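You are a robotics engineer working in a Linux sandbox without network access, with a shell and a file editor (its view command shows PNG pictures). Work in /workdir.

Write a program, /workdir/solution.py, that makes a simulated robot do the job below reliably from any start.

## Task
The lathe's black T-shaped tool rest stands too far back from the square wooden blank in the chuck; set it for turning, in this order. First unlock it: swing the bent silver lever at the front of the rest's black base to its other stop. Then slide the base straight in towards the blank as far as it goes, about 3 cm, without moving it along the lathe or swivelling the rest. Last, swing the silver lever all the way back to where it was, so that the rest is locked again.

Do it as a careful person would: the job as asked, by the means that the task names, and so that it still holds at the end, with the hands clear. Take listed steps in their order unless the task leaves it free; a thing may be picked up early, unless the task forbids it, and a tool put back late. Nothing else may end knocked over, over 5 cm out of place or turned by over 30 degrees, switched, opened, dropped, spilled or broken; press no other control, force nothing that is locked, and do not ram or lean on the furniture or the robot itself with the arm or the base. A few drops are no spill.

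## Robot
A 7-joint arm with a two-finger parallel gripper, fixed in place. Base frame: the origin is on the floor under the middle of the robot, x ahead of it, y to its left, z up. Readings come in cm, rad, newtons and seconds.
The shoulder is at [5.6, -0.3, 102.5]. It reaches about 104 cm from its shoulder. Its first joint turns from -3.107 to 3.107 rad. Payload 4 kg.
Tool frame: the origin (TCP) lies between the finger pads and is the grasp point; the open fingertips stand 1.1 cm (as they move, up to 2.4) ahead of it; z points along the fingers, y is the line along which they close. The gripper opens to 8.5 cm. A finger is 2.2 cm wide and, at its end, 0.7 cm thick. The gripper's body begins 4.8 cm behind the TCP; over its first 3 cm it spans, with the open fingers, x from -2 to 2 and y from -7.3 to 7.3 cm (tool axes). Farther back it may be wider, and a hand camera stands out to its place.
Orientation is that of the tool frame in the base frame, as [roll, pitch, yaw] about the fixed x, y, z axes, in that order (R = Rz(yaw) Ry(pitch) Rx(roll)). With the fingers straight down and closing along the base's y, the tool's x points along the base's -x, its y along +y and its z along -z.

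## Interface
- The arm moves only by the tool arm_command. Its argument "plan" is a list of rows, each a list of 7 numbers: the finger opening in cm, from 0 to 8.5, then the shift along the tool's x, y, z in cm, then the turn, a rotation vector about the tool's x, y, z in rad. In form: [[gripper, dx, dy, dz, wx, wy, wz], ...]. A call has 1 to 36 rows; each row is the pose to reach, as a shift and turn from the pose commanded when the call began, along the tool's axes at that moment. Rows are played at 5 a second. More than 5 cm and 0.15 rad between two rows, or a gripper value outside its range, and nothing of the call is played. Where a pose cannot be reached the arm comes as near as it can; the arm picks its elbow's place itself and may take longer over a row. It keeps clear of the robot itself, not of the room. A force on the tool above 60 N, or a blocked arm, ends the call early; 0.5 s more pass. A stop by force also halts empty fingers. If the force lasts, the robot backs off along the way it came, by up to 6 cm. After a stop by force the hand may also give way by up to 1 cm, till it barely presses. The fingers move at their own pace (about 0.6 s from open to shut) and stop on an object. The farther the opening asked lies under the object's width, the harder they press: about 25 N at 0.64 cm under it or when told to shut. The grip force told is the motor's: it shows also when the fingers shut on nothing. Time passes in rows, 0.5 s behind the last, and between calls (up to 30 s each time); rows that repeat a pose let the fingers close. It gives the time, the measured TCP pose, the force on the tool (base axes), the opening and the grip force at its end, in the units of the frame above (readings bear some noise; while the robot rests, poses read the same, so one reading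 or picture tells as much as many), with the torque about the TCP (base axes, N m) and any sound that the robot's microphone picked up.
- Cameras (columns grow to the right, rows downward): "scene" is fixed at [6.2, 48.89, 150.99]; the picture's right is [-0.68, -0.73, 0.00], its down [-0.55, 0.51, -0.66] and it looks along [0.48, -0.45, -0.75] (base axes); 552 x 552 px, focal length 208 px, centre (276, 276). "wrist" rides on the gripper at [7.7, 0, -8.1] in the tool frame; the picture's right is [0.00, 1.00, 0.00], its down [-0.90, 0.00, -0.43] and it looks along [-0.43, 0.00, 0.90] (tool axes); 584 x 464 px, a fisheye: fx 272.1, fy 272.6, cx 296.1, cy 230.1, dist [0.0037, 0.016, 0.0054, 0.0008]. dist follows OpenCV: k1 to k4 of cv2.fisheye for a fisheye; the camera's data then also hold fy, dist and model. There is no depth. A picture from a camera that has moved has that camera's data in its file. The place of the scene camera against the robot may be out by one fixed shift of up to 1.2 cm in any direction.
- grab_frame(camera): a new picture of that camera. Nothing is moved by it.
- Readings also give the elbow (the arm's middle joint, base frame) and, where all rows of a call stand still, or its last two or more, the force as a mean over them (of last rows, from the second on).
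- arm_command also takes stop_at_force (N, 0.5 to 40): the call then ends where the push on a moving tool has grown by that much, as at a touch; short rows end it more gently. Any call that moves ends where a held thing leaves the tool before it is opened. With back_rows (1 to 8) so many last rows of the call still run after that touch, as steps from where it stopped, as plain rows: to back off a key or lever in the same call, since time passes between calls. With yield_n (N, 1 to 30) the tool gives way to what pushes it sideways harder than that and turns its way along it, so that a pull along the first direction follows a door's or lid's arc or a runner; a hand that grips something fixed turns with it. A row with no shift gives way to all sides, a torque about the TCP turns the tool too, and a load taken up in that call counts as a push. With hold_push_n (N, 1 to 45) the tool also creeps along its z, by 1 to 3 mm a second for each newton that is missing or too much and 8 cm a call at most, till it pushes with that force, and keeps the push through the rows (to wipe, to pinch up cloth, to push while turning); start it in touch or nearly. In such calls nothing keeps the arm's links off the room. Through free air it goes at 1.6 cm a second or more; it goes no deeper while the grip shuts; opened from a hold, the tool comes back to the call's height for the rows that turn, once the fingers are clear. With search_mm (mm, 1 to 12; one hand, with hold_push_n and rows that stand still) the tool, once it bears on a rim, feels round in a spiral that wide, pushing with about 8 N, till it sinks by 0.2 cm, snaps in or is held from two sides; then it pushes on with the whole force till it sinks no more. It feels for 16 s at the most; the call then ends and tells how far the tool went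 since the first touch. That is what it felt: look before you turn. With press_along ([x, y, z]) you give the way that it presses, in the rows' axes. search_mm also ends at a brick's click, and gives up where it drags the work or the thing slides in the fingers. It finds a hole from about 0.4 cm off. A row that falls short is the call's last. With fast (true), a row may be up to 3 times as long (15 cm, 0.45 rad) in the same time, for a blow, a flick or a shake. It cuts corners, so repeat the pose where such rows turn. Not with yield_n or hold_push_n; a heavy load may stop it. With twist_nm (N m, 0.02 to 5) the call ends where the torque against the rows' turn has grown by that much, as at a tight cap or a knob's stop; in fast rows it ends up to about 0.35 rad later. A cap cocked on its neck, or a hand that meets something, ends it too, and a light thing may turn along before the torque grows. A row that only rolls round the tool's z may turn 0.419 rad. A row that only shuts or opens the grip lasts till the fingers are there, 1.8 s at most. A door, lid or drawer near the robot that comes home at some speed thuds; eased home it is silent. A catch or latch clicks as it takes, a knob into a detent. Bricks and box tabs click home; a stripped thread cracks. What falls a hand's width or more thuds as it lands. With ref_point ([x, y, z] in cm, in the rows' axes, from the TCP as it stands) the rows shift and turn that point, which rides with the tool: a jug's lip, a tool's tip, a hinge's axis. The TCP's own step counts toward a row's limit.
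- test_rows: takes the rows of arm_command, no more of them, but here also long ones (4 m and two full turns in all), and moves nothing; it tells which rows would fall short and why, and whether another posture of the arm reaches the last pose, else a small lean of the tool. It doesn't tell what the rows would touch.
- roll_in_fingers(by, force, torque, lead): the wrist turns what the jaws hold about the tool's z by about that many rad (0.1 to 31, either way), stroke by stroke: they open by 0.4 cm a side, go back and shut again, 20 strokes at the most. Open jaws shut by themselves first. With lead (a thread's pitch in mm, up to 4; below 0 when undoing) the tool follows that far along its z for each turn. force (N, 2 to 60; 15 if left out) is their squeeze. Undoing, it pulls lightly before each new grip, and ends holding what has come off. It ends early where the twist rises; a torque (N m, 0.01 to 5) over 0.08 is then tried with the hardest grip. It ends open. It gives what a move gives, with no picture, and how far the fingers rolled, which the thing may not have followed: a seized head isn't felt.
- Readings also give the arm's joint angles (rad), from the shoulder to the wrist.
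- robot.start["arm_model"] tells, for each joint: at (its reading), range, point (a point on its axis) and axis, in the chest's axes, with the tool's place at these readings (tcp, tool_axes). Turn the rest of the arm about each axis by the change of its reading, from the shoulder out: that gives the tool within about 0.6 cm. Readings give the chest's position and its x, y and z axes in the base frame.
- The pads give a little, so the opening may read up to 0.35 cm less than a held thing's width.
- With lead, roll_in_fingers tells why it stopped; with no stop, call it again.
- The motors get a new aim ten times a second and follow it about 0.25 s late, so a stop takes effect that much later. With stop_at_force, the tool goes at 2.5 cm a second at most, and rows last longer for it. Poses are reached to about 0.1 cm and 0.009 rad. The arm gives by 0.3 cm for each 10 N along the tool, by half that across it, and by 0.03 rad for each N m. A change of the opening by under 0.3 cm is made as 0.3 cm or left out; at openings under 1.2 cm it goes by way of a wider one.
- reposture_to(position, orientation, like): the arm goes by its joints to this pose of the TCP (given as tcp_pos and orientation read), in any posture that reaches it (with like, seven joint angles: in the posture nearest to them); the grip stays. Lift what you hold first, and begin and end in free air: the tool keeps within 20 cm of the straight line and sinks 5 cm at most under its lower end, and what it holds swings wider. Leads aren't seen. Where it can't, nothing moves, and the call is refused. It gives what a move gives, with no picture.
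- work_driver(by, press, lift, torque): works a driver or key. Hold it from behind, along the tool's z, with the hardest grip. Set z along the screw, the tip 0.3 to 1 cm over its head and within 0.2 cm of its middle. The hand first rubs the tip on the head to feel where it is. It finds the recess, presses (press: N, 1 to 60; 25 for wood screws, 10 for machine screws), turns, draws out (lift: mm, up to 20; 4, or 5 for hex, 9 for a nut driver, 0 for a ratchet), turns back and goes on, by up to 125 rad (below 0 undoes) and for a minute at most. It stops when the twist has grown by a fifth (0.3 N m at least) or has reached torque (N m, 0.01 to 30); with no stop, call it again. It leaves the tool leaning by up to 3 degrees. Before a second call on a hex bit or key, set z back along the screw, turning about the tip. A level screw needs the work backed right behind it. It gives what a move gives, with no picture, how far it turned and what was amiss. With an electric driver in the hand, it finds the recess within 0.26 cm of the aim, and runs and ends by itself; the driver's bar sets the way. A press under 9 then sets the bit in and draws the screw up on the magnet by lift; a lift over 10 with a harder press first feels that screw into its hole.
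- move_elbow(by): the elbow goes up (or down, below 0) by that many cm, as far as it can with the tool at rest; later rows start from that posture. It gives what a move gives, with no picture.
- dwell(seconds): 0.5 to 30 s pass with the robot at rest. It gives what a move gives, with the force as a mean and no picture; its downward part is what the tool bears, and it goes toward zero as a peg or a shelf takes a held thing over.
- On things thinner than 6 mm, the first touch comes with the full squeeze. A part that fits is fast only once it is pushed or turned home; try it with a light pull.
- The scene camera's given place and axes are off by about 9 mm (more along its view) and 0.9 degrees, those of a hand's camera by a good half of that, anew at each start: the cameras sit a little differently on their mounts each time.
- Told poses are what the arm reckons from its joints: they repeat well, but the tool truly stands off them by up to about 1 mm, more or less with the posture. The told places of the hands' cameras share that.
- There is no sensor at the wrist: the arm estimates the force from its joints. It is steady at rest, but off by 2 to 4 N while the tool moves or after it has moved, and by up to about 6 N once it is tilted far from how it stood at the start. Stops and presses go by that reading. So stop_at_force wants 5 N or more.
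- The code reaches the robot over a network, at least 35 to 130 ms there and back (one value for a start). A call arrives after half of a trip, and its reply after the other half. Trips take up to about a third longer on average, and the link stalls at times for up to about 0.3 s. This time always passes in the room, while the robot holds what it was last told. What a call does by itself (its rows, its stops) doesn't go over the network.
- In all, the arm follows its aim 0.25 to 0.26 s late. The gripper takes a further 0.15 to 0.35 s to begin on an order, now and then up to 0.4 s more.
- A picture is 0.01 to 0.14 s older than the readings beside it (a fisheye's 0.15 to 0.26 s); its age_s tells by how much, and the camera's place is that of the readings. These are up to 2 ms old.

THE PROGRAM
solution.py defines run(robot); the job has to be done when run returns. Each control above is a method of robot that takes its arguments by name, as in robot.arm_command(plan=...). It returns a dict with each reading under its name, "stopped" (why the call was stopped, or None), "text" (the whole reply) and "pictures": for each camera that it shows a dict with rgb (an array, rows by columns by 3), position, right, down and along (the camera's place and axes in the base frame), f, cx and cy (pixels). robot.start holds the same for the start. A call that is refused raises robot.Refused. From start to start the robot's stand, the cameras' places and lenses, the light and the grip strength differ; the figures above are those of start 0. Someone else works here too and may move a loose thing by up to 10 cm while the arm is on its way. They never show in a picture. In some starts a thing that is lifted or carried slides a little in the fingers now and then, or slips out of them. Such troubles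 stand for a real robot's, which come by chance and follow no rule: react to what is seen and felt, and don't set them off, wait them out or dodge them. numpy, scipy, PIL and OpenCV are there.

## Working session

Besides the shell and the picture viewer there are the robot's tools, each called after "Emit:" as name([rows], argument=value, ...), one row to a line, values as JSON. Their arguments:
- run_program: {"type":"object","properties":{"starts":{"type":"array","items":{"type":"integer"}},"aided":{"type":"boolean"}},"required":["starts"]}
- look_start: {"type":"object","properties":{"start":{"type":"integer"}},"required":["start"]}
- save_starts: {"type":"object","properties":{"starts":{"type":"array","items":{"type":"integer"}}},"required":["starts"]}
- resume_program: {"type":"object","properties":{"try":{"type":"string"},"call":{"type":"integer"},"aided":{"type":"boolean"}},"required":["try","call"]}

Start 0 reads:
t: 0.0
tcp_pos: [24.59, -28.5, 116.86]
orientation: [-3.141, 0.002, 3.138]
ft_force: [0.0, 0.0, 0.0]
ft_torque: [0.0, 0.0, 0.0]
grip_width: 8.53
grasp_force: 0.0
joint angles: [-0.913, 0.063, 0.093, 1.401, -0.009, 1.677, -2.14]
elbow: [7.2, -2.52, 144.5]
chest position: [-0.01, 0.01, 102.48]
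chest axes: [[1.0, -0.0002, 0.0], [0.0002, 1.0, 0.0], [0.0, 0.0, 1.0]]
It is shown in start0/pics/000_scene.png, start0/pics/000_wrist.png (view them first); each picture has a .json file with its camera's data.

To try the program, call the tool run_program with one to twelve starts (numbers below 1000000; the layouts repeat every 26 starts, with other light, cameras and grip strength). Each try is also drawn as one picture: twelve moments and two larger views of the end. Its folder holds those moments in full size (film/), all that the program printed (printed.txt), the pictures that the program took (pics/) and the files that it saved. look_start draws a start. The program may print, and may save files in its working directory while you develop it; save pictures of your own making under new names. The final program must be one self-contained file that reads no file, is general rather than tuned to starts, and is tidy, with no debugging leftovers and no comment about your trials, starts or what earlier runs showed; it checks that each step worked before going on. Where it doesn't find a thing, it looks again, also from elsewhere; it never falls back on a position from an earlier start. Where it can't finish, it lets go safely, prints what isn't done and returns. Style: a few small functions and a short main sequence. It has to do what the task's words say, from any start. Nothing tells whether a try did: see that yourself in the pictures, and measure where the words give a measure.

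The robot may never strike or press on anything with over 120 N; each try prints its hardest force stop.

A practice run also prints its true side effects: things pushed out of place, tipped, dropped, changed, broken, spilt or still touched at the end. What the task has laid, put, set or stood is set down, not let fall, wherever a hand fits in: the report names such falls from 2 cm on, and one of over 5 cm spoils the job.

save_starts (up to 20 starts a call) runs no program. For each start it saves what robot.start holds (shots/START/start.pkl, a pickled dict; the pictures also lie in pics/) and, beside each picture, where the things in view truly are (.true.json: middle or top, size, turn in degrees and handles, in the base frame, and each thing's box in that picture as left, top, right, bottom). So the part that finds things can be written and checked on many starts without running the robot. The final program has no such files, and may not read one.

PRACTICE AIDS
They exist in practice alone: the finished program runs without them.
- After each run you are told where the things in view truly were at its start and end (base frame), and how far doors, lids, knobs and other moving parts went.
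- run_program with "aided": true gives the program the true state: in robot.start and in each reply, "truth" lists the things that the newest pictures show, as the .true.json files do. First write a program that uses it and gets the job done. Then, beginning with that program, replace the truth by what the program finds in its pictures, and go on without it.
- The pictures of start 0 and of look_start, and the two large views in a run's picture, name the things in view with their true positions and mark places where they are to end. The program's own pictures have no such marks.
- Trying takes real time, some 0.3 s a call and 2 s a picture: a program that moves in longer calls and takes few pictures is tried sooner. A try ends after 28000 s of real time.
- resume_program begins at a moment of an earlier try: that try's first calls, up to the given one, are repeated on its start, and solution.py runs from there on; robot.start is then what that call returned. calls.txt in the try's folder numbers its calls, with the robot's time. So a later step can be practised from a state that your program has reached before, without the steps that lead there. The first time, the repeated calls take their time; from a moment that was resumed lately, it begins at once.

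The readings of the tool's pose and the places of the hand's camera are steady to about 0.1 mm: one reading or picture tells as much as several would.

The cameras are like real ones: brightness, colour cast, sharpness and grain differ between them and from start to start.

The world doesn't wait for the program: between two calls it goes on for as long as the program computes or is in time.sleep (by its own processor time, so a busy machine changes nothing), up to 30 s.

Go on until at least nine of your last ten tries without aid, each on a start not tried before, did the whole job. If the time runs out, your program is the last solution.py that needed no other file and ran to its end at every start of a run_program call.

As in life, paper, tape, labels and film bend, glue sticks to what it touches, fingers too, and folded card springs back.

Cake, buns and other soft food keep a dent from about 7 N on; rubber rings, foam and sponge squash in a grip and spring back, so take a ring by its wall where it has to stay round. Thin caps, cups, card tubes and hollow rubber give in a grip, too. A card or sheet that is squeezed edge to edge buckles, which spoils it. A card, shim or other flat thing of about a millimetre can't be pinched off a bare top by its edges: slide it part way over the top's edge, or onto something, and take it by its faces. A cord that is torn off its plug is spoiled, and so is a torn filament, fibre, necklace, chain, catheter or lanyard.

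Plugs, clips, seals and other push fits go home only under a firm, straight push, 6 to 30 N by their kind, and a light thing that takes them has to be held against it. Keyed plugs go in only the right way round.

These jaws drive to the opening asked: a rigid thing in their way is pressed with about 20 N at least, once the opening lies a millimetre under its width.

```bash
cd /workdir; ls -laR . | head -50; cat start0/pics/*.json
```

```text
.:
total 16
drwxr-xr-x  4 agent agent 4096 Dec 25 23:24 .
drwxr-xr-x 22 root  root  4096 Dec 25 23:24 ..
drwxr-xr-x  2 agent agent 4096 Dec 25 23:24 pics
drwxr-xr-x  3 agent agent 4096 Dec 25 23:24 start0

./pics:
total 8
drwxr-xr-x 2 agent agent 4096 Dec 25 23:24 .
drwxr-xr-x 4 agent agent 4096 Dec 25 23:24 ..

./start0:
total 12
drwxr-xr-x 3 agent agent 4096 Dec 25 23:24 .
drwxr-xr-x 4 agent agent 4096 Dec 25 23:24 ..
drwxr-xr-x 2 agent agent 4096 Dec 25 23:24 pics

./start0/pics:
total 832
drwxr-xr-x 2 agent agent   4096 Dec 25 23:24 .
drwxr-xr-x 3 agent agent   4096 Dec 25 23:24 ..
-rw-r--r-- 1 agent agent    194 Jan  1  1970 000_scene.json
-rw-r--r-- 1 agent agent 479263 Jan  1  1970 000_scene.png
-rw-r--r-- 1 agent agent    266 Jan  1  1970 000_wrist.json
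-rw-r--r-- 1 agent agent 348397 Jan  1  1970 000_wrist.png
{"position": [6.2, 48.89, 150.99], "right": [-0.6788, -0.7343, 0.0], "down": [-0.5514, 0.5097, -0.6605], "along": [0.485, -0.4483, -0.7509], "f": 207.8, "cx": 276.0, "cy": 276.0, "age_s": 0.077}{"position": [16.87, -28.43, 124.97], "right": [0.0049, 1.0, 0.0024], "down": [0.9016, -0.0054, 0.4325], "along": [0.4326, -0.0, -0.9016], "f": 272.1, "cx": 296.1, "cy": 230.1, "fy": 272.6, "dist": [0.0037, 0.016, 0.0054, 0.0008], "model": "fisheye", "age_s": 0.202}
```

View /workdir/start0/pics/000_scene.png

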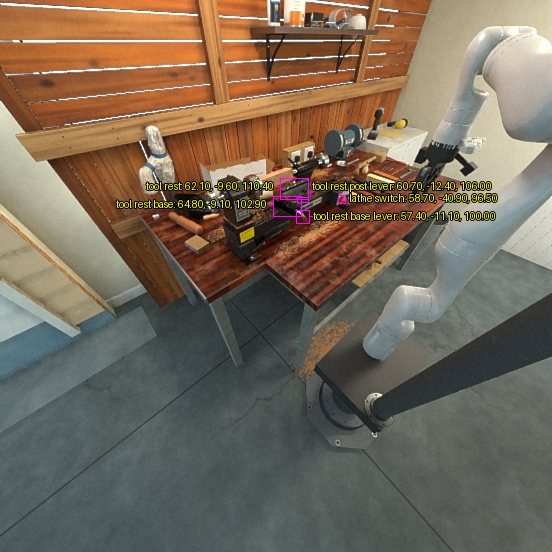

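View /workdir/start0/pics/000_wrist.png

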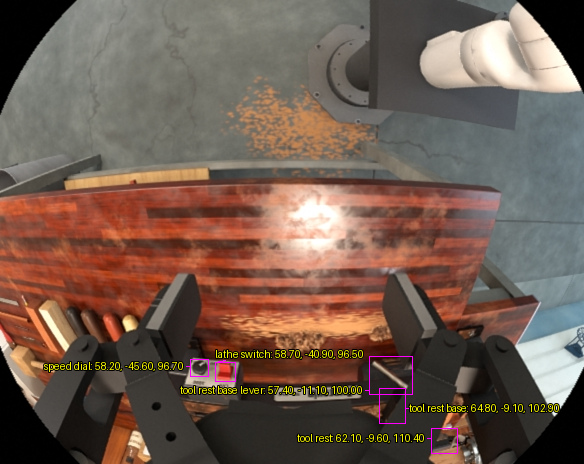

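Emit:
save_starts(starts=[0,1,2,3,4,5,6,7,8,9,10,11,12])

```text
shots/0: start.pkl, pics/000_scene.true.json, pics/000_wrist.true.json
shots/1: start.pkl, pics/000_scene.true.json, pics/000_wrist.true.json
shots/2: start.pkl, pics/000_scene.true.json, pics/000_wrist.true.json
shots/3: start.pkl, pics/000_scene.true.json, pics/000_wrist.true.json
shots/4: start.pkl, pics/000_scene.true.json, pics/000_wrist.true.json
shots/5: start.pkl, pics/000_scene.true.json, pics/000_wrist.true.json
shots/6: start.pkl, pics/000_scene.true.json, pics/000_wrist.true.json
shots/7: start.pkl, pics/000_scene.true.json, pics/000_wrist.true.json
shots/8: start.pkl, pics/000_scene.true.json, pics/000_wrist.true.json
shots/9: start.pkl, pics/000_scene.true.json, pics/000_wrist.true.json
shots/10: start.pkl, pics/000_scene.true.json, pics/000_wrist.true.json
shots/11: start.pkl, pics/000_scene.true.json, pics/000_wrist.true.json
shots/12: start.pkl, pics/000_scene.true.json, pics/000_wrist.true.json
```

Emit:
look_start(start=1)

```text
t: 0.0
tcp_pos: [37.62, -0.48, 116.86]
orientation: [-3.141, 0.0, 3.142]
ft_force: [0.0, 0.0, 0.0]
ft_torque: [0.0, 0.0, 0.0]
grip_width: 8.53
grasp_force: 0.0
joint angles: [-2.007, -0.454, -1.26, 1.433, -0.447, 1.829, -2.484]
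elbow: [13.11, 17.6, 139.99]
chest position: [0.01, 0.02, 102.47]
chest axes: [[1.0, -0.0002, 0.0], [0.0002, 1.0, 0.0], [0.0, 0.0, 1.0]]
pictures: runs/002_start1/pics/000_scene.png, runs/002_start1/pics/000_wrist.png
```

```bash
cd /workdir; cat shots/0/pics/*.true.json; echo; python3 -c "
import pickle,json
d=pickle.load(open('shots/0/start.pkl','rb'))
for k,v in d.items():
    if k!='pictures': print(k,v)
    else:
        for c,p in v.items(): print(c,{a:(b if a!='rgb' else b.shape) for a,b in p.items()})
"; nproc; free -g; python3 -c "import cv2,scipy,numpy;print(cv2.__version__,scipy.__version__,numpy.__version__)"; pip list 2>/dev/null | head -60
```

```text
{"time_s": 0.0, "things": [{"name": "tool rest base lever", "centre": [57.4, -11.1, 100.0], "handles": [[57.0, -12.8, 98.0]], "moves": "turns", "axis": [-1.0, 0.0, 0.0], "pivot": [58.5, -9.1, 102.5], "now": -0.0, "shut_open": [0.0, 60.0], "box": [296, 210, 309, 223]}, {"name": "tool rest base", "centre": [64.8, -9.1, 102.9], "handles": [[60.8, -9.1, 102.5]], "moves": "slides", "axis": [-1.0, 0.0, 0.0], "now": 3.0, "shut_open": [0.0, 3.0], "box": [273, 196, 301, 216]}, {"name": "tool rest post lever", "centre": [60.7, -12.4, 106.0], "handles": [[58.9, -12.7, 106.4]], "moves": "turns", "axis": [0.0, -1.0, 0.0], "pivot": [61.8, -11.4, 105.8], "now": 0.0, "shut_open": [0.0, 70.0], "box": [297, 197, 308, 202]}, {"name": "lathe switch", "centre": [58.7, -40.9, 96.5], "handles": [[57.6, -40.8, 96.2]], "moves": "turns", "axis": [0.0, 1.0, 0.0], "pivot": [59.4, -40.8, 96.7], "now": -16.0, "shut_open": [-16.0, 16.0], "box": [338, 195, 345, 203]}, {"name": "tool rest", "centre": [62.1, -9.6, 110.4], "handles": [[62.3, -14.0, 112.0]], "moves": "turns", "axis": [0.0, 0.0, 1.0], "pivot": [61.6, -8.9, 108.0], "now": -0.0,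 "shut_open": [-60.0, 60.0], "box": [280, 178, 308, 199]}, {"name": "speed dial", "centre": [58.2, -45.6, 96.7], "handles": [[57.9, -45.6, 96.7]], "moves": "turns", "axis": [1.0, 0.0, 0.0], "pivot": [59.5, -45.6, 96.7], "now": 0.0, "shut_open": [0.0, 270.0]}]}{"time_s": 0.0, "things": [{"name": "tool rest base lever", "centre": [57.4, -11.1, 100.0], "handles": [[57.0, -12.8, 98.0]], "moves": "turns", "axis": [-1.0, 0.0, 0.0], "pivot": [58.5, -9.1, 102.5], "now": -0.0, "shut_open": [0.0, 60.0], "box": [369, 356, 412, 394]}, {"name": "tool rest base", "centre": [64.8, -9.1, 102.9], "handles": [[60.8, -9.1, 102.5]], "moves": "slides", "axis": [-1.0, 0.0, 0.0], "now": 3.0, "shut_open": [0.0, 3.0], "box": [379, 388, 405, 423]}, {"name": "tool rest post lever", "centre": [60.7, -12.4, 106.0], "handles": [[58.9, -12.7, 106.4]], "moves": "turns", "axis": [0.0, -1.0, 0.0], "pivot": [61.8, -11.4, 105.8], "now": 0.0, "shut_open": [0.0, 70.0]}, {"name": "lathe switch", "centre": [58.7, -40.9, 96.5], "handles": [[57.6, -40.8, 96.2]], "moves": "turns", "axis": [0.0, 1.0, 0.0], "pivot": [59.4, -40.8, 96.7], "now": -16.0, "shut_open": [-16.0, 16.0], "box": [215, 362, 235, 381]}, {"name": "tool rest", "centre": [62.1, -9.6, 110.4], "handles": [[62.3, -14.0, 112.0]], "moves": "turns", "axis": [0.0, 0.0, 1.0], "pivot": [61.6, -8.9, 108.0], "now": -0.0, "shut_open": [-60.0, 60.0], "box": [431, 428, 457, 453]}, {"name": "speed dial", "centre": [58.2, -45.6, 96.7], "handles": [[57.9, -45.6, 96.7]], "moves": "turns", "axis": [1.0, 0.0, 0.0], "pivot": [59.5, -45.6, 96.7], "now": 0.0, "shut_open": [0.0, 270.0], "box": [190, 359, 208, 376]}]}
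stopped None
text t: 0.0
tcp_pos: [24.59, -28.5, 116.86]
orientation: [-3.141, 0.002, 3.138]
ft_force: [0.0, 0.0, 0.0]
ft_torque: [0.0, 0.0, 0.0]
grip_width: 8.53
grasp_force: 0.0
joint angles: [-0.913, 0.063, 0.093, 1.401, -0.009, 1.677, -2.14]
elbow: [7.2, -2.52, 144.5]
chest position: [-0.01, 0.01, 102.48]
chest axes: [[1.0, -0.0002, 0.0], [0.0002, 1.0, 0.0], [0.0, 0.0, 1.0]]
t 0.0
tcp_pos [24.59, -28.5, 116.86]
orientation [-3.141, 0.002, 3.138]
ft_force [0.0, 0.0, 0.0]
ft_torque [0.0, 0.0, 0.0]
grip_width 8.53
grasp_force 0.0
joint angles [-0.913, 0.063, 0.093, 1.401, -0.009, 1.677, -2.14]
elbow [7.2, -2.52, 144.5]
chest position [-0.01, 0.01, 102.48]
chest axes [[1.0, -0.0002, 0.0], [0.0002, 1.0, 0.0], [0.0, 0.0, 1.0]]
scene {'position': array([  6.2 ,  48.89, 150.99]), 'right': array([-0.6788, -0.7343,  0.    ]), 'down': array([-0.5514,  0.5097, -0.6605]), 'along': array([ 0.485 , -0.4483, -0.7509]), 'f': 207.8, 'cx': 276.0, 'cy': 276.0, 'age_s': 0.077, 'rgb': (552, 552, 3)}
wrist {'position': array([ 16.87, -28.43, 124.97]), 'right': array([0.0049, 1.    , 0.0024]), 'down': array([ 0.9016, -0.0054,  0.4325]), 'along': array([ 0.4326, -0.    , -0.9016]), 'f': 272.1, 'cx': 296.1, 'cy': 230.1, 'fy': 272.6, 'dist': array([0.0037, 0.016 , 0.0054, 0.0008]), 'model': 'fisheye', 'age_s': 0.202, 'rgb': (464, 584, 3)}
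arm_model {'at': [-0.91351, 0.06266, 0.09303, 1.40167, -0.0082, 1.67709, -2.13977], 'range': [[-3.05433, 3.05433], [-2.19911, 2.19911], [-3.05433, 3.05433], [0.03491, 2.53073], [-3.05433, 3.05433], [-2.04204, 2.04204], [-3.05433, 3.05433]], 'point': [[6.0, 0.0, -12.84], [5.57, -0.33, 0.0], [5.87, -1.76, 21.0], [7.22, -2.46, 41.99], [18.85, -19.62, 44.2], [24.51, -28.51, 45.33], [24.56, -28.49, 28.59]], 'axis': [[0.0, 0.0, 1.0], [0.7916, 0.611, 0.0], [-0.0383, 0.0496, -0.998], [0.8449, 0.5349, -0.0058], [-0.5324, 0.8397, -0.1065], [0.8444, 0.5357, 0.0023], [-0.0022, -0.0009, 1.0]], 'slides': [False, False, False, False, False, False, False], 'tcp': [24.59, -28.47, 14.38], 'tool_axes': [[-1.0, 0.0036, -0.0022], [0.0036, 1.0, 0.0009], [0.0022, 0.0009, -1.0]]}
2
               total        used        free      shared  buff/cache   available
Mem:               3           0           3           0           0           3
Swap:              0           0           0
4.12.0 1.16.1 2.3.5
```

View /workdir/runs/002_start1/pics/000_scene.png

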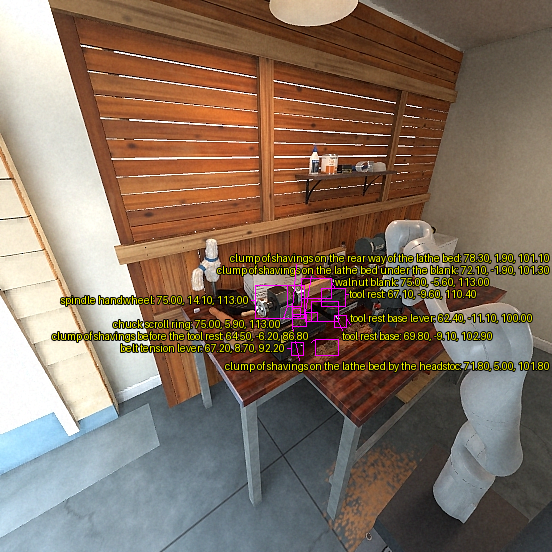

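View /workdir/runs/002_start1/pics/000_wrist.png

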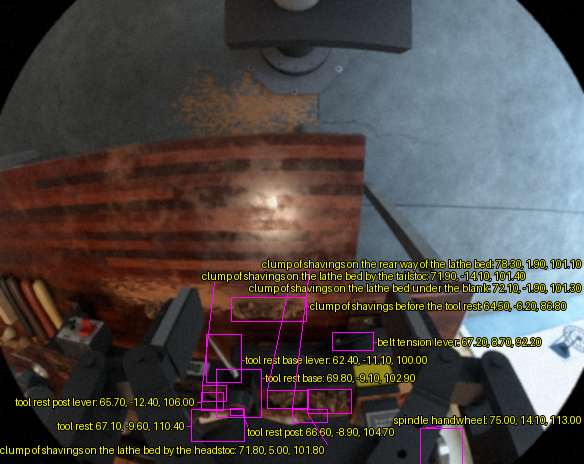

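Emit:
save_starts(starts=[13,14,15,16,17,18,19,20,21,22,23,24,25])

```text
shots/13: start.pkl, pics/000_scene.true.json, pics/000_wrist.true.json
shots/14: start.pkl, pics/000_scene.true.json, pics/000_wrist.true.json
shots/15: start.pkl, pics/000_scene.true.json, pics/000_wrist.true.json
shots/16: start.pkl, pics/000_scene.true.json, pics/000_wrist.true.json
shots/17: start.pkl, pics/000_scene.true.json, pics/000_wrist.true.json
shots/18: start.pkl, pics/000_scene.true.json, pics/000_wrist.true.json
shots/19: start.pkl, pics/000_scene.true.json, pics/000_wrist.true.json
shots/20: start.pkl, pics/000_scene.true.json, pics/000_wrist.true.json
shots/21: start.pkl, pics/000_scene.true.json, pics/000_wrist.true.json
shots/22: start.pkl, pics/000_scene.true.json, pics/000_wrist.true.json
shots/23: start.pkl, pics/000_scene.true.json, pics/000_wrist.true.json
shots/24: start.pkl, pics/000_scene.true.json, pics/000_wrist.true.json
shots/25: start.pkl, pics/000_scene.true.json, pics/000_wrist.true.json
```

```bash
cd /workdir; cat > tab.py <<'E'
import pickle,json,glob,os,numpy as np
for s in range(26):
    if not os.path.exists(f'shots/{s}'): continue
    d=pickle.load(open(f'shots/{s}/start.pkl','rb'))
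    th={}
    for c in('scene','wrist'):
        for t in json.load(open(f'shots/{s}/pics/000_{c}.true.json'))['things']: th.setdefault(t['name'],t)
    sc=d['pictures']['scene']
    print(s,'tcp',d['tcp_pos'],d['orientation'],'cam',sc['position'],sc['f'],sc['rgb'].shape,'chest',d['chest position'])
    for n in('tool rest base lever','tool rest base','tool rest'):
        t=th.get(n)
        if t: print('    ',n,{k:v for k,v in t.items() if k not in('name','moves','box')})
E
python3 tab.py
```

```text
0 tcp [24.59, -28.5, 116.86] [-3.141, 0.002, 3.138] cam [  6.2   48.89 150.99] 207.8 (552, 552, 3) chest [-0.01, 0.01, 102.48]
     tool rest base lever {'centre': [57.4, -11.1, 100.0], 'handles': [[57.0, -12.8, 98.0]], 'axis': [-1.0, 0.0, 0.0], 'pivot': [58.5, -9.1, 102.5], 'now': -0.0, 'shut_open': [0.0, 60.0]}
     tool rest base {'centre': [64.8, -9.1, 102.9], 'handles': [[60.8, -9.1, 102.5]], 'axis': [-1.0, 0.0, 0.0], 'now': 3.0, 'shut_open': [0.0, 3.0]}
     tool rest {'centre': [62.1, -9.6, 110.4], 'handles': [[62.3, -14.0, 112.0]], 'axis': [0.0, 0.0, 1.0], 'pivot': [61.6, -8.9, 108.0], 'now': -0.0, 'shut_open': [-60.0, 60.0]}
1 tcp [37.62, -0.48, 116.86] [-3.141, 0.0, 3.142] cam [  6.82  63.71 167.75] 246.0 (552, 552, 3) chest [0.01, 0.02, 102.47]
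     tool rest base lever {'centre': [62.4, -11.1, 100.0], 'handles': [[62.0, -12.8, 98.0]], 'axis': [-1.0, 0.0, 0.0], 'pivot': [63.5, -9.1, 102.5], 'now': -0.0, 'shut_open': [0.0, 60.0]}
     tool rest base {'centre': [69.8, -9.1, 102.9], 'handles': [[65.8, -9.1, 102.5]], 'axis': [-1.0, 0.0, 0.0], 'now': 3.0, 'shut_open': [0.0, 3.0]}
     tool rest {'centre': [67.1, -9.6, 110.4], 'handles': [[67.3, -14.0, 112.0]], 'axis': [0.0, 0.0, 1.0], 'pivot': [66.6, -8.9, 108.0], 'now': -0.0, 'shut_open': [-60.0, 60.0]}
2 tcp [19.7, -32.09, 116.85] [3.141, 0.0, 3.141] cam [ 39.45  48.04 167.43] 280.5 (552, 552, 3) chest [-0.0, -0.01, 102.48]
     tool rest base lever {'centre': [39.8, -48.4, 100.0], 'handles': [[38.3, -49.3, 98.0]], 'axis': [-0.71, 0.71, 0.0], 'pivot': [42.0, -47.8, 102.5], 'now': -0.0, 'shut_open': [0.0, 60.0]}
     tool rest base {'centre': [46.5, -52.2, 102.9], 'handles': [[43.6, -49.4, 102.5]], 'axis': [-0.71, 0.71, 0.0], 'now': 3.0, 'shut_open': [0.0, 3.0]}
     tool rest {'centre': [44.2, -50.7, 110.4], 'handles': [[41.2, -53.9, 112.0]], 'axis': [0.0, 0.0, 1.0], 'pivot': [44.3, -49.8, 108.0], 'now': -0.0, 'shut_open': [-60.0, 60.0]}
3 tcp [37.34, -4.83, 121.93] [-3.141, 0.0, 3.14] cam [  7.14 -48.97 152.15] 263.0 (552, 552, 3) chest [-0.01, 0.0, 102.48]
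     tool rest base lever {'centre': [57.4, -11.1, 100.0], 'handles': [[57.0, -12.8, 98.0]], 'axis': [-1.0, 0.0, 0.0], 'pivot': [58.5, -9.1, 102.5], 'now': -0.0, 'shut_open': [0.0, 60.0]}
     tool rest base {'centre': [64.8, -9.1, 102.9], 'handles': [[60.8, -9.1, 102.5]], 'axis': [-1.0, 0.0, 0.0], 'now': 3.0, 'shut_open': [0.0, 3.0]}
     tool rest {'centre': [62.1, -9.6, 110.4], 'handles': [[62.3, -14.0, 112.0]], 'axis': [0.0, 0.0, 1.0], 'pivot': [61.6, -8.9, 108.0], 'now': -0.0, 'shut_open': [-60.0, 60.0]}
4 tcp [31.83, -20.05, 121.03] [3.141, 0.002, -3.141] cam [ 39.72  47.65 152.12] 274.1 (552, 552, 3) chest [-0.0, -0.0, 102.47]
     tool rest base lever {'centre': [32.7, -55.5, 100.0], 'handles': [[31.3, -56.4, 98.0]], 'axis': [-0.71, 0.71, 0.0], 'pivot': [34.9, -54.9, 102.5], 'now': -0.0, 'shut_open': [0.0, 60.0]}
     tool rest base {'centre': [39.4, -59.3, 102.9], 'handles': [[36.6, -56.5, 102.5]], 'axis': [-0.71, 0.71, 0.0], 'now': 3.0, 'shut_open': [0.0, 3.0]}
     tool rest {'centre': [37.2, -57.7, 110.4], 'handles': [[34.2, -61.0, 112.0]], 'axis': [0.0, 0.0, 1.0], 'pivot': [37.3, -56.9, 108.0], 'now': -0.0, 'shut_open': [-60.0, 60.0]}
5 tcp [14.19, -34.85, 116.84] [3.141, 0.0, -3.14] cam [ 40.49  47.8  167.82] 262.9 (552, 552, 3) chest [0.01, -0.0, 102.47]
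     tool rest base lever {'centre': [39.8, -48.4, 100.0], 'handles': [[38.3, -49.3, 98.0]], 'axis': [-0.71, 0.71, 0.0], 'pivot': [42.0, -47.8, 102.5], 'now': -0.0, 'shut_open': [0.0, 60.0]}
     tool rest base {'centre': [46.5, -52.2, 102.9], 'handles': [[43.6, -49.4, 102.5]], 'axis': [-0.71, 0.71, 0.0], 'now': 3.0, 'shut_open': [0.0, 3.0]}
     tool rest {'centre': [44.2, -50.7, 110.4], 'handles': [[41.2, -53.9, 112.0]], 'axis': [0.0, 0.0, 1.0], 'pivot': [44.3, -49.8, 108.0], 'now': -0.0, 'shut_open': [-60.0, 60.0]}
6 tcp [33.81, 16.47, 116.85] [-3.141, 0.0, 3.141] cam [  6.58 -48.4  151.82] 281.3 (552, 552, 3) chest [0.02, 0.01, 102.47]
     tool rest base lever {'centre': [57.4, -11.1, 100.0], 'handles': [[57.0, -12.8, 98.0]], 'axis': [-1.0, 0.0, 0.0], 'pivot': [58.5, -9.1, 102.5], 'now': -0.0, 'shut_open': [0.0, 60.0]}
     tool rest base {'centre': [64.8, -9.1, 102.9], 'handles': [[60.8, -9.1, 102.5]], 'axis': [-1.0, 0.0, 0.0], 'now': 3.0, 'shut_open': [0.0, 3.0]}
     tool rest {'centre': [62.1, -9.6, 110.4], 'handles': [[62.3, -14.0, 112.0]], 'axis': [0.0, 0.0, 1.0], 'pivot': [61.6, -8.9, 108.0], 'now': -0.0, 'shut_open': [-60.0, 60.0]}
7 tcp [-13.46, -35.14, 120.73] [-3.14, 0.0, -3.141] cam [  4.67  47.6  152.36] 257.2 (552, 552, 3) chest [-0.01, 0.01, 102.48]
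     tool rest base lever {'centre': [18.6, -55.5, 100.0], 'handles': [[17.1, -56.4, 98.0]], 'axis': [-0.71, 0.71, 0.0], 'pivot': [20.8, -54.9, 102.5], 'now': -0.0, 'shut_open': [0.0, 60.0]}
     tool rest base {'centre': [25.3, -59.3, 102.9], 'handles': [[22.4, -56.5, 102.5]], 'axis': [-0.71, 0.71, 0.0], 'now': 3.0, 'shut_open': [0.0, 3.0]}
     tool rest {'centre': [23.0, -57.7, 110.4], 'handles': [[20.0, -61.0, 112.0]], 'axis': [0.0, 0.0, 1.0], 'pivot': [23.1, -56.9, 108.0], 'now': -0.0, 'shut_open': [-60.0, 60.0]}
8 tcp [27.31, -25.87, 116.85] [3.142, -0.002, 3.141] cam [ 39.26  48.39 167.12] 221.0 (552, 552, 3) chest [-0.01, 0.0, 102.48]
     tool rest base lever {'centre': [39.8, -48.5, 100.0], 'handles': [[38.3, -49.4, 98.0]], 'axis': [-0.71, 0.71, 0.0], 'pivot': [42.0, -47.8, 102.5], 'now': -0.0, 'shut_open': [0.0, 60.0]}
     tool rest base {'centre': [46.5, -52.3, 102.9], 'handles': [[43.6, -49.4, 102.5]], 'axis': [-0.71, 0.71, 0.0], 'now': 3.0, 'shut_open': [0.0, 3.0]}
     tool rest {'centre': [44.2, -50.7, 110.4], 'handles': [[41.2, -54.0, 112.0]], 'axis': [0.0, 0.0, 1.0], 'pivot': [44.3, -49.9, 108.0], 'now': -0.0, 'shut_open': [-60.0, 60.0]}
9 tcp [5.41, -37.25, 116.89] [3.141, 0.0, -3.141] cam [ 39.78  47.56 152.5 ] 206.9 (552, 552, 3) chest [-0.02, -0.01, 102.47]
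     tool rest base lever {'centre': [18.6, -55.5, 100.0], 'handles': [[17.1, -56.4, 98.0]], 'axis': [-0.71, 0.71, 0.0], 'pivot': [20.8, -54.9, 102.5], 'now': -0.0, 'shut_open': [0.0, 60.0]}
     tool rest base {'centre': [25.3, -59.3, 102.9], 'handles': [[22.4, -56.5, 102.5]], 'axis': [-0.71, 0.71, 0.0], 'now': 3.0, 'shut_open': [0.0, 3.0]}
     tool rest {'centre': [23.0, -57.8, 110.4], 'handles': [[20.0, -61.0, 112.0]], 'axis': [0.0, 0.0, 1.0], 'pivot': [23.1, -56.9, 108.0], 'now': -0.0, 'shut_open': [-60.0, 60.0]}
10 tcp [19.67, -32.08, 116.86] [-3.141, 0.0, 3.141] cam [ 40.17  48.57 166.83] 256.7 (552, 552, 3) chest [0.0, -0.01, 102.47]
     tool rest base lever {'centre': [39.8, -48.4, 100.0], 'handles': [[38.3, -49.3, 98.0]], 'axis': [-0.71, 0.71, 0.0], 'pivot': [42.0, -47.8, 102.5], 'now': -0.0, 'shut_open': [0.0, 60.0]}
     tool rest base {'centre': [46.5, -52.2, 102.9], 'handles': [[43.6, -49.4, 102.5]], 'axis': [-0.71, 0.71, 0.0], 'now': 3.0, 'shut_open': [0.0, 3.0]}
     tool rest {'centre': [44.2, -50.7, 110.4], 'handles': [[41.2, -53.9, 112.0]], 'axis': [0.0, 0.0, 1.0], 'pivot': [44.3, -49.8, 108.0], 'now': -0.0, 'shut_open': [-60.0, 60.0]}
11 tcp [36.98, 6.98, 120.71] [3.142, 0.0, -3.141] cam [ 23.08  47.81 152.44] 261.3 (552, 552, 3) chest [-0.0, 0.0, 102.49]
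     tool rest base lever {'centre': [62.4, -11.1, 100.0], 'handles': [[62.0, -12.8, 98.0]], 'axis': [-1.0, 0.0, 0.0], 'pivot': [63.5, -9.1, 102.5], 'now': -0.0, 'shut_open': [0.0, 60.0]}
     tool rest base {'centre': [69.8, -9.1, 102.9], 'handles': [[65.8, -9.1, 102.5]], 'axis': [-1.0, 0.0, 0.0], 'now': 3.0, 'shut_open': [0.0, 3.0]}
     tool rest {'centre': [67.1, -9.6, 110.4], 'handles': [[67.3, -14.0, 112.0]], 'axis': [0.0, 0.0, 1.0], 'pivot': [66.6, -8.9, 108.0], 'now': -0.0, 'shut_open': [-60.0, 60.0]}
12 tcp [22.3, -30.28, 116.86] [-3.142, 0.0, 3.141] cam [ 39.06  48.84 166.87] 224.5 (552, 552, 3) chest [0.01, -0.0, 102.48]
     tool rest base lever {'centre': [39.8, -48.4, 100.0], 'handles': [[38.3, -49.3, 98.0]], 'axis': [-0.71, 0.71, 0.0], 'pivot': [42.0, -47.8, 102.5], 'now': -0.0, 'shut_open': [0.0, 60.0]}
     tool rest base {'centre': [46.5, -52.2, 102.9], 'handles': [[43.6, -49.4, 102.5]], 'axis': [-0.71, 0.71, 0.0], 'now': 3.0, 'shut_open': [0.0, 3.0]}
     tool rest {'centre': [44.2, -50.7, 110.4], 'handles': [[41.2, -53.9, 112.0]], 'axis': [0.0, 0.0, 1.0], 'pivot': [44.3, -49.8, 108.0], 'now': -0.0, 'shut_open': [-60.0, 60.0]}
13 tcp [5.15, -37.26, 119.32] [-3.142, 0.0, 3.141] cam [ 40.31  48.38 167.  ] 264.5 (552, 552, 3) chest [0.02, -0.01, 102.48]
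     tool rest base lever {'centre': [32.7, -55.5, 100.0], 'handles': [[31.3, -56.4, 98.0]], 'axis': [-0.71, 0.71, 0.0], 'pivot': [34.9, -54.9, 102.5], 'now': -0.0, 'shut_open': [0.0, 60.0]}
     tool rest base {'centre': [39.4, -59.3, 102.9], 'handles': [[36.6, -56.5, 102.5]], 'axis': [-0.71, 0.71, 0.0], 'now': 3.0, 'shut_open': [0.0, 3.0]}
     tool rest {'centre': [37.2, -57.7, 110.4], 'handles': [[34.2, -61.0, 112.0]], 'axis': [0.0, 0.0, 1.0], 'pivot': [37.3, -56.9, 108.0], 'now': -0.0, 'shut_open': [-60.0, 60.0]}
14 tcp [-3.57, -37.42, 116.87] [-3.141, 0.0, -3.141] cam [ 39.16  62.87 151.92] 215.2 (552, 552, 3) chest [0.01, 0.0, 102.46]
     tool rest base lever {'centre': [39.8, -48.4, 100.0], 'handles': [[38.3, -49.3, 98.0]], 'axis': [-0.71, 0.71, 0.0], 'pivot': [42.0, -47.8, 102.5], 'now': -0.0, 'shut_open': [0.0, 60.0]}
     tool rest base {'centre': [46.5, -52.2, 102.9], 'handles': [[43.6, -49.4, 102.5]], 'axis': [-0.71, 0.71, 0.0], 'now': 3.0, 'shut_open': [0.0, 3.0]}
15 tcp [34.81, -14.23, 119.1] [-3.142, 0.0, -3.142] cam [  6.3   49.19 166.9 ] 213.0 (552, 552, 3) chest [0.01, -0.01, 102.48]
     tool rest base lever {'centre': [62.4, -11.1, 100.0], 'handles': [[62.0, -12.8, 98.0]], 'axis': [-1.0, 0.0, 0.0], 'pivot': [63.5, -9.1, 102.5], 'now': -0.0, 'shut_open': [0.0, 60.0]}
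     tool rest base {'centre': [69.8, -9.1, 102.9], 'handles': [[65.8, -9.1, 102.5]], 'axis': [-1.0, 0.0, 0.0], 'now': 3.0, 'shut_open': [0.0, 3.0]}
     tool rest {'centre': [67.1, -9.6, 110.4], 'handles': [[67.3, -14.0, 112.0]], 'axis': [0.0, 0.0, 1.0], 'pivot': [66.6, -8.9, 108.0], 'now': -0.0, 'shut_open': [-60.0, 60.0]}
16 tcp [31.16, -21.02, 120.84] [-3.141, 0.0, -3.141] cam [ 40.67  48.62 166.9 ] 256.4 (552, 552, 3) chest [-0.0, -0.01, 102.5]
     tool rest base lever {'centre': [39.8, -48.4, 100.0], 'handles': [[38.3, -49.3, 98.0]], 'axis': [-0.71, 0.71, 0.0], 'pivot': [42.0, -47.8, 102.5], 'now': -0.0, 'shut_open': [0.0, 60.0]}
     tool rest base {'centre': [46.5, -52.2, 102.9], 'handles': [[43.6, -49.4, 102.5]], 'axis': [-0.71, 0.71, 0.0], 'now': 3.0, 'shut_open': [0.0, 3.0]}
     tool rest {'centre': [44.2, -50.7, 110.4], 'handles': [[41.2, -53.9, 112.0]], 'axis': [0.0, 0.0, 1.0], 'pivot': [44.3, -49.8, 108.0], 'now': -0.0, 'shut_open': [-60.0, 60.0]}
17 tcp [-4.5, -37.35, 116.82] [-3.14, 0.0, -3.14] cam [ 38.96  62.83 152.27] 258.3 (552, 552, 3) chest [-0.0, 0.01, 102.49]
     tool rest base lever {'centre': [18.6, -55.5, 100.0], 'handles': [[17.1, -56.4, 98.0]], 'axis': [-0.71, 0.71, 0.0], 'pivot': [20.8, -54.9, 102.5], 'now': -0.0, 'shut_open': [0.0, 60.0]}
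     tool rest base {'centre': [25.3, -59.3, 102.9], 'handles': [[22.4, -56.5, 102.5]], 'axis': [-0.71, 0.71, 0.0], 'now': 3.0, 'shut_open': [0.0, 3.0]}
     tool rest {'centre': [23.0, -57.8, 110.4], 'handles': [[20.0, -61.0, 112.0]], 'axis': [0.0, 0.0, 1.0], 'pivot': [23.1, -56.9, 108.0], 'now': -0.0, 'shut_open': [-60.0, 60.0]}
18 tcp [24.25, -28.72, 119.03] [3.14, -0.002, -3.14] cam [ 39.41  48.08 167.4 ] 218.6 (552, 552, 3) chest [-0.0, -0.02, 102.49]
     tool rest base lever {'centre': [39.8, -48.4, 100.0], 'handles': [[38.3, -49.3, 98.0]], 'axis': [-0.71, 0.71, 0.0], 'pivot': [42.0, -47.8, 102.5], 'now': -0.0, 'shut_open': [0.0, 60.0]}
     tool rest base {'centre': [46.5, -52.2, 102.9], 'handles': [[43.6, -49.4, 102.5]], 'axis': [-0.71, 0.71, 0.0], 'now': 3.0, 'shut_open': [0.0, 3.0]}
     tool rest {'centre': [44.2, -50.7, 110.4], 'handles': [[41.2, -53.9, 112.0]], 'axis': [0.0, 0.0, 1.0], 'pivot': [44.3, -49.8, 108.0], 'now': -0.0, 'shut_open': [-60.0, 60.0]}
19 tcp [26.56, -26.63, 116.88] [-3.142, 0.0, 3.142] cam [  6.41  63.32 167.69] 272.4 (552, 552, 3) chest [0.01, -0.0, 102.48]
     tool rest base lever {'centre': [62.4, -11.1, 100.0], 'handles': [[62.0, -12.8, 98.0]], 'axis': [-1.0, 0.0, 0.0], 'pivot': [63.5, -9.1, 102.5], 'now': -0.0, 'shut_open': [0.0, 60.0]}
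     tool rest base {'centre': [69.8, -9.1, 102.9], 'handles': [[65.8, -9.1, 102.5]], 'axis': [-1.0, 0.0, 0.0], 'now': 3.0, 'shut_open': [0.0, 3.0]}
     tool rest {'centre': [67.1, -9.6, 110.4], 'handles': [[67.3, -14.0, 112.0]], 'axis': [0.0, 0.0, 1.0], 'pivot': [66.6, -8.9, 108.0], 'now': -0.0, 'shut_open': [-60.0, 60.0]}
20 tcp [3.55, -37.42, 120.19] [3.14, 0.0, 3.142] cam [ 38.98  47.77 168.46] 254.0 (552, 552, 3) chest [-0.01, -0.0, 102.49]
     tool rest base lever {'centre': [39.8, -48.4, 100.0], 'handles': [[38.3, -49.3, 98.0]], 'axis': [-0.71, 0.71, 0.0], 'pivot': [42.0, -47.8, 102.5], 'now': -0.0, 'shut_open': [0.0, 60.0]}
     tool rest base {'centre': [46.5, -52.2, 102.9], 'handles': [[43.6, -49.4, 102.5]], 'axis': [-0.71, 0.71, 0.0], 'now': 3.0, 'shut_open': [0.0, 3.0]}
     tool rest {'centre': [44.2, -50.7, 110.4], 'handles': [[41.2, -53.9, 112.0]], 'axis': [0.0, 0.0, 1.0], 'pivot': [44.3, -49.8, 108.0], 'now': -0.0, 'shut_open': [-60.0, 60.0]}
21 tcp [25.15, -27.95, 116.94] [3.141, 0.004, 3.141] cam [ 21.55  62.65 152.22] 227.2 (552, 552, 3) chest [0.0, -0.02, 102.47]
     tool rest base lever {'centre': [18.6, -55.5, 100.0], 'handles': [[17.1, -56.4, 98.0]], 'axis': [-0.71, 0.71, 0.0], 'pivot': [20.8, -54.9, 102.5], 'now': -0.0, 'shut_open': [0.0, 60.0]}
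     tool rest base {'centre': [25.3, -59.3, 102.9], 'handles': [[22.4, -56.5, 102.5]], 'axis': [-0.71, 0.71, 0.0], 'now': 3.0, 'shut_open': [0.0, 3.0]}
     tool rest {'centre': [23.0, -57.7, 110.4], 'handles': [[20.0, -61.0, 112.0]], 'axis': [0.0, 0.0, 1.0], 'pivot': [23.1, -56.9, 108.0], 'now': -0.0, 'shut_open': [-60.0, 60.0]}
22 tcp [32.56, -18.88, 123.05] [3.142, 0.0, -3.14] cam [ 39.14  47.89 167.87] 245.4 (552, 552, 3) chest [0.02, 0.0, 102.48]
     tool rest base lever {'centre': [39.8, -48.4, 100.0], 'handles': [[38.3, -49.3, 98.0]], 'axis': [-0.71, 0.71, 0.0], 'pivot': [42.0, -47.8, 102.5], 'now': -0.0, 'shut_open': [0.0, 60.0]}
     tool rest base {'centre': [46.5, -52.2, 102.9], 'handles': [[43.6, -49.4, 102.5]], 'axis': [-0.71, 0.71, 0.0], 'now': 3.0, 'shut_open': [0.0, 3.0]}
     tool rest {'centre': [44.2, -50.7, 110.4], 'handles': [[41.2, -53.9, 112.0]], 'axis': [0.0, 0.0, 1.0], 'pivot': [44.3, -49.8, 108.0], 'now': -0.0, 'shut_open': [-60.0, 60.0]}
23 tcp [-15.99, -34.08, 116.88] [-3.141, 0.0, 3.141] cam [ 21.73  62.53 152.8 ] 241.6 (552, 552, 3) chest [-0.0, -0.02, 102.48]
     tool rest base lever {'centre': [18.6, -55.5, 100.0], 'handles': [[17.1, -56.4, 98.0]], 'axis': [-0.71, 0.71, 0.0], 'pivot': [20.8, -54.9, 102.5], 'now': -0.0, 'shut_open': [0.0, 60.0]}
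     tool rest base {'centre': [25.3, -59.3, 102.9], 'handles': [[22.4, -56.5, 102.5]], 'axis': [-0.71, 0.71, 0.0], 'now': 3.0, 'shut_open': [0.0, 3.0]}
24 tcp [3.37, -37.45, 116.84] [3.142, 0.0, -3.141] cam [ 40.04  48.29 167.07] 244.6 (552, 552, 3) chest [0.01, -0.01, 102.49]
     tool rest base lever {'centre': [39.8, -48.5, 100.0], 'handles': [[38.3, -49.4, 98.0]], 'axis': [-0.71, 0.71, 0.0], 'pivot': [42.0, -47.8, 102.5], 'now': -0.0, 'shut_open': [0.0, 60.0]}
     tool rest base {'centre': [46.5, -52.3, 102.9], 'handles': [[43.6, -49.4, 102.5]], 'axis': [-0.71, 0.71, 0.0], 'now': 3.0, 'shut_open': [0.0, 3.0]}
     tool rest {'centre': [44.2, -50.7, 110.4], 'handles': [[41.2, -54.0, 112.0]], 'axis': [0.0, 0.0, 1.0], 'pivot': [44.3, -49.9, 108.0], 'now': -0.0, 'shut_open': [-60.0, 60.0]}
25 tcp [34.25, -15.55, 116.85] [-3.142, 0.0, -3.14] cam [  5.79 -49.53 166.55] 282.0 (552, 552, 3) chest [0.01, -0.01, 102.49]
     tool rest base lever {'centre': [39.8, -48.4, 100.0], 'handles': [[38.3, -49.3, 98.0]], 'axis': [-0.71, 0.71, 0.0], 'pivot': [42.0, -47.8, 102.5], 'now': -0.0, 'shut_open': [0.0, 60.0]}
     tool rest base {'centre': [46.5, -52.2, 102.9], 'handles': [[43.6, -49.4, 102.5]], 'axis': [-0.71, 0.71, 0.0], 'now': 3.0, 'shut_open': [0.0, 3.0]}
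     tool rest {'centre': [44.2, -50.7, 110.4], 'handles': [[41.2, -53.9, 112.0]], 'axis': [0.0, 0.0, 1.0], 'pivot': [44.3, -49.8, 108.0], 'now': -0.0, 'shut_open': [-60.0, 60.0]}
```

```bash
cd /workdir; cat > mont.py <<'E'
import pickle,json,numpy as np,cv2
ims=[];ws=[]
for s in range(26):
    d=pickle.load(open(f'shots/{s}/start.pkl','rb'))
    ims.append(d['pictures']['scene']['rgb']); ws.append(d['pictures']['wrist']['rgb'])
def mont(L,n,sz):
    L=[cv2.resize(x,sz,interpolation=cv2.INTER_AREA) for x in L]
    while len(L)%n: L.append(L[0]*0)
    return np.vstack([np.hstack(L[i:i+n]) for i in range(0,len(L),n)])
cv2.imwrite('m_scene.png',mont(ims[:12],4,(450,450))[...,::-1])
cv2.imwrite('m_wrist.png',mont(ws[:12],4,(438,348))[...,::-1])
E
python3 mont.py
```

```text
(no output)
```

View /workdir/m_scene.png

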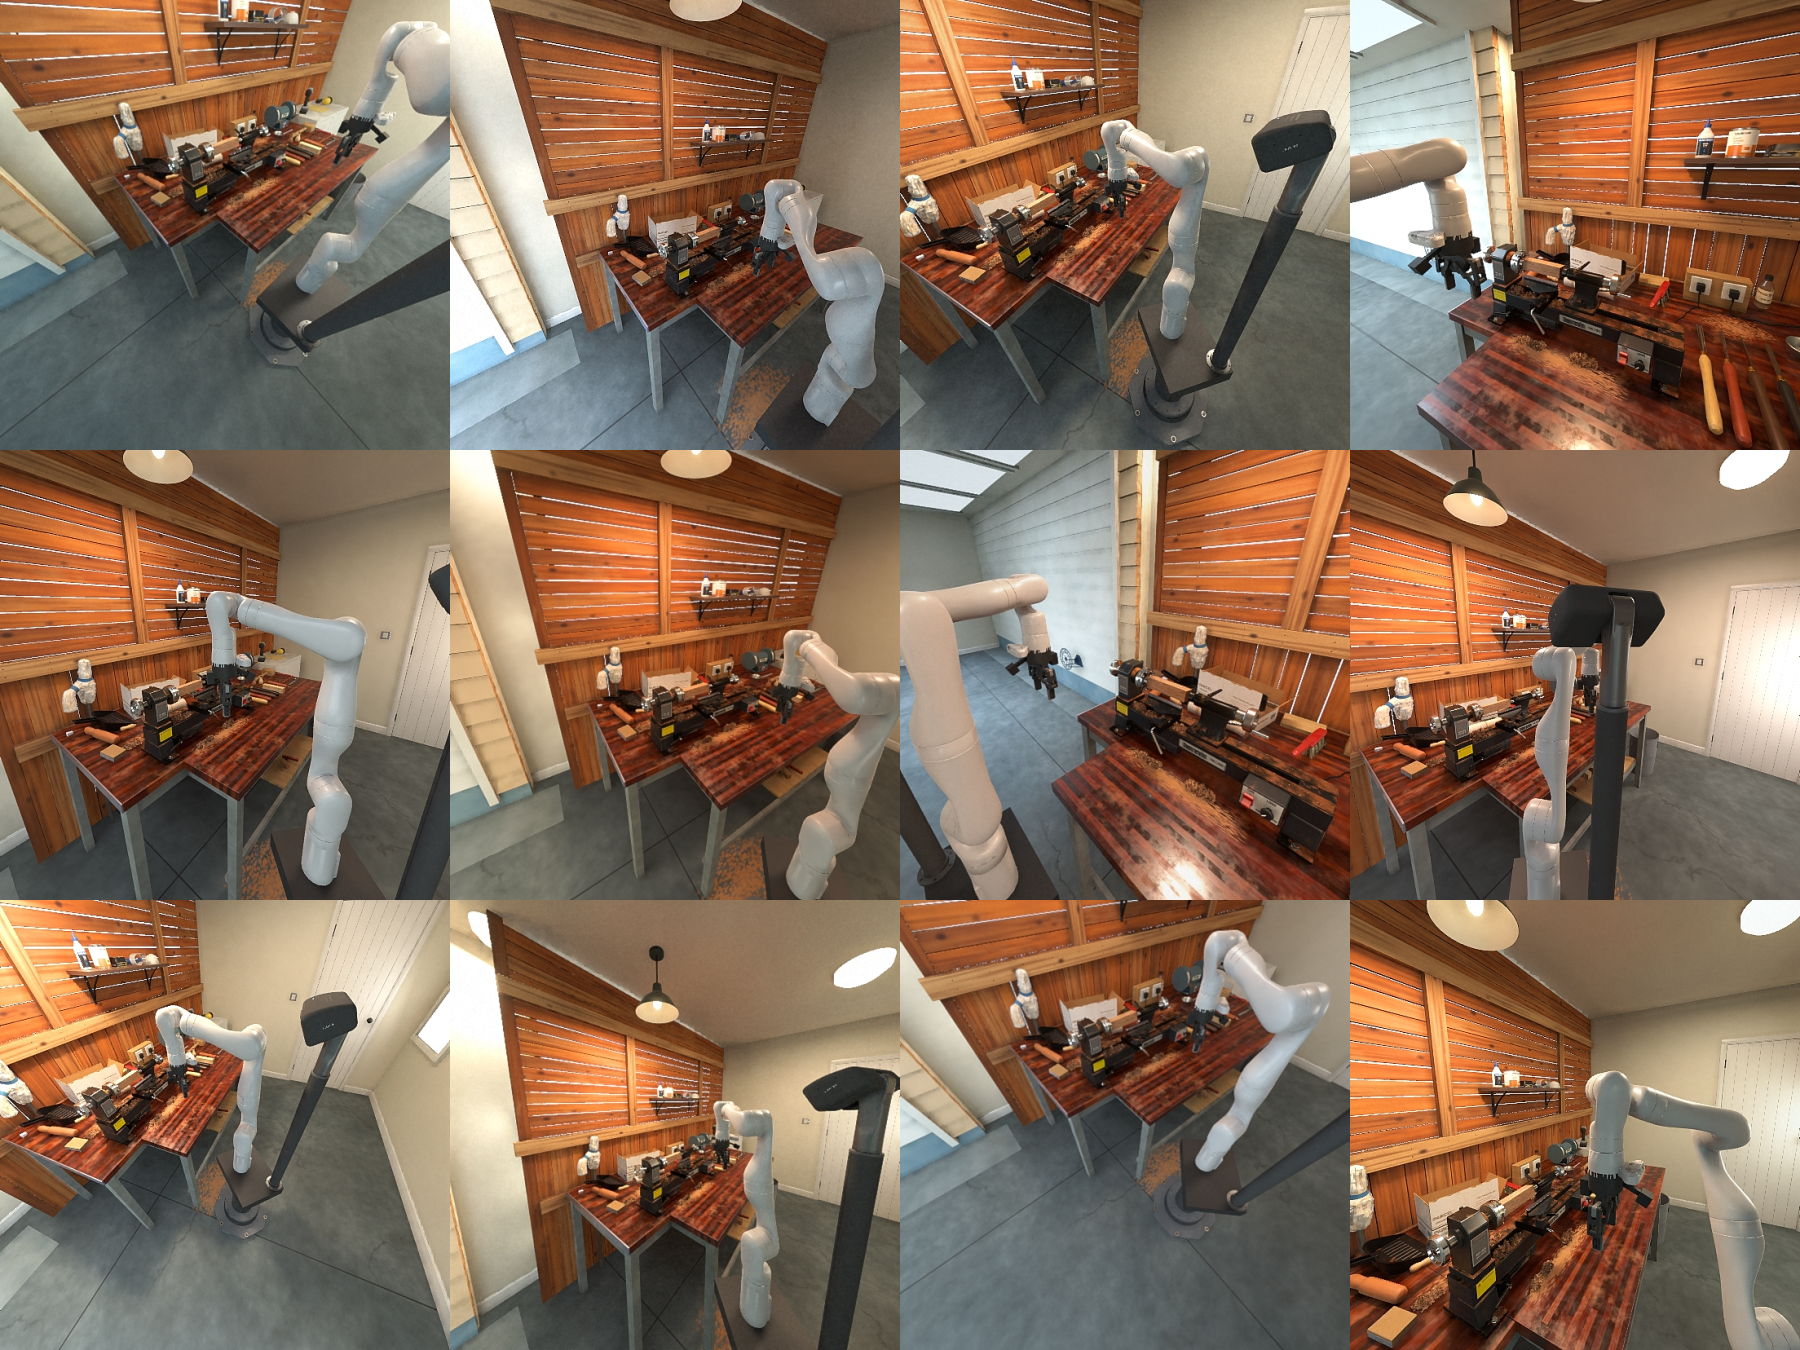

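```bash
cd /workdir; cat > devlib.py <<'E'
import numpy as np, cv2, pickle
from scipy.spatial.transform import Rotation as Rot
UP=np.array([0,0,1.])
def pose(r): return np.array(r['tcp_pos'],float), Rot.from_euler('xyz',r['orientation']).as_matrix()
def truth(r,name):
    T=r['truth']
    if isinstance(T,dict): T=T.get('things',T)
    for t in T:
        if t['name']==name: return t
class Arm:
    def __init__(s,robot):
        s.robot=robot; s.last=robot.start; s.p,s.R=pose(robot.start); s.grip=8.5
    def rows(s,poses,grip):
        return [[grip,*(s.R.T@(p-s.p)),*Rot.from_matrix(s.R.T@R).as_rotvec()] for p,R in poses]
    def line(s,p,R,step=4.,turn=.13):
        w=Rot.from_matrix(s.R.T@R).as_rotvec()
        n=int(max(1,np.ceil(np.linalg.norm(p-s.p)/step),np.ceil(np.linalg.norm(w)/turn)))
        return [(s.p+(p-s.p)*k/n, s.R@Rot.from_rotvec(w*k/n).as_matrix()) for k in range(1,n+1)]
    def play(s,poses,grip=None,**kw):
        if grip is not None: s.grip=grip
        for i in range(0,len(poses),36):
            c=poses[i:i+36]
            r=s.robot.arm_command(plan=[[float(x) for x in row] for row in s.rows(c,s.grip)],**kw)
            s.last=r
            print('   >',r['text'].replace('\n',' | ')[:700])
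            if r['stopped']:
                s.p,s.R=pose(r); return r
            s.p,s.R=c[-1]
        return r
    def go(s,p,R,grip=None,step=4.,turn=.13,**kw):
        return s.play(s.line(np.array(p,float),R,step,turn),grip,**kw)
    def repost(s,p,R,**kw):
        r=s.robot.reposture_to(position=[float(x) for x in p],orientation=[float(x) for x in Rot.from_matrix(R).as_euler('xyz')],**kw)
        s.last=r; s.p,s.R=pose(r); print('   >',r['text'].replace('\n',' | ')[:700]); return r
def frame(z,xh):
    z=np.array(z,float); z/=np.linalg.norm(z); x=np.array(xh,float); x-=z*(x@z); x/=np.linalg.norm(x)
    return np.column_stack([x,np.cross(z,x),z])
E
cat > e1.py <<'E'
def run(robot):
    a=Arm(robot)
    print(robot.start['truth'])
    L=truth(robot.start,'tool rest base lever')
    P=np.array(L['pivot']); u=-np.array(L['axis']); u/=np.linalg.norm(u); v=np.cross(UP,u)
    def tool(pitch,yaw=0,top=1):
        d=Rot.from_rotvec(UP*np.radians(yaw)).apply(u)
        z=d*np.cos(np.radians(pitch))-UP*np.sin(np.radians(pitch))
        return frame(z,top*(UP+d*.2))
    for k,(pitch,yaw,off) in enumerate([(20,0,(-14,0,3)),(10,0,(-8,-2,-1)),(20,25,(-8,-6,0)),(20,-25,(-8,4,0)),(45,0,(-8,-2,6))]):
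        p=P+u*off[0]+v*off[1]+UP*off[2]
        R=tool(pitch,yaw)
        if k==0:
            try: a.repost(p-u*4+UP*8,tool(35))
            except robot.Refused as e: print(e); return
        a.go(p,R)
        r=robot.grab_frame(camera='wrist')
        print(r.keys(), r['pictures'].keys())
E
cat devlib.py e1.py > solution.py
```

```text
(no output)
```

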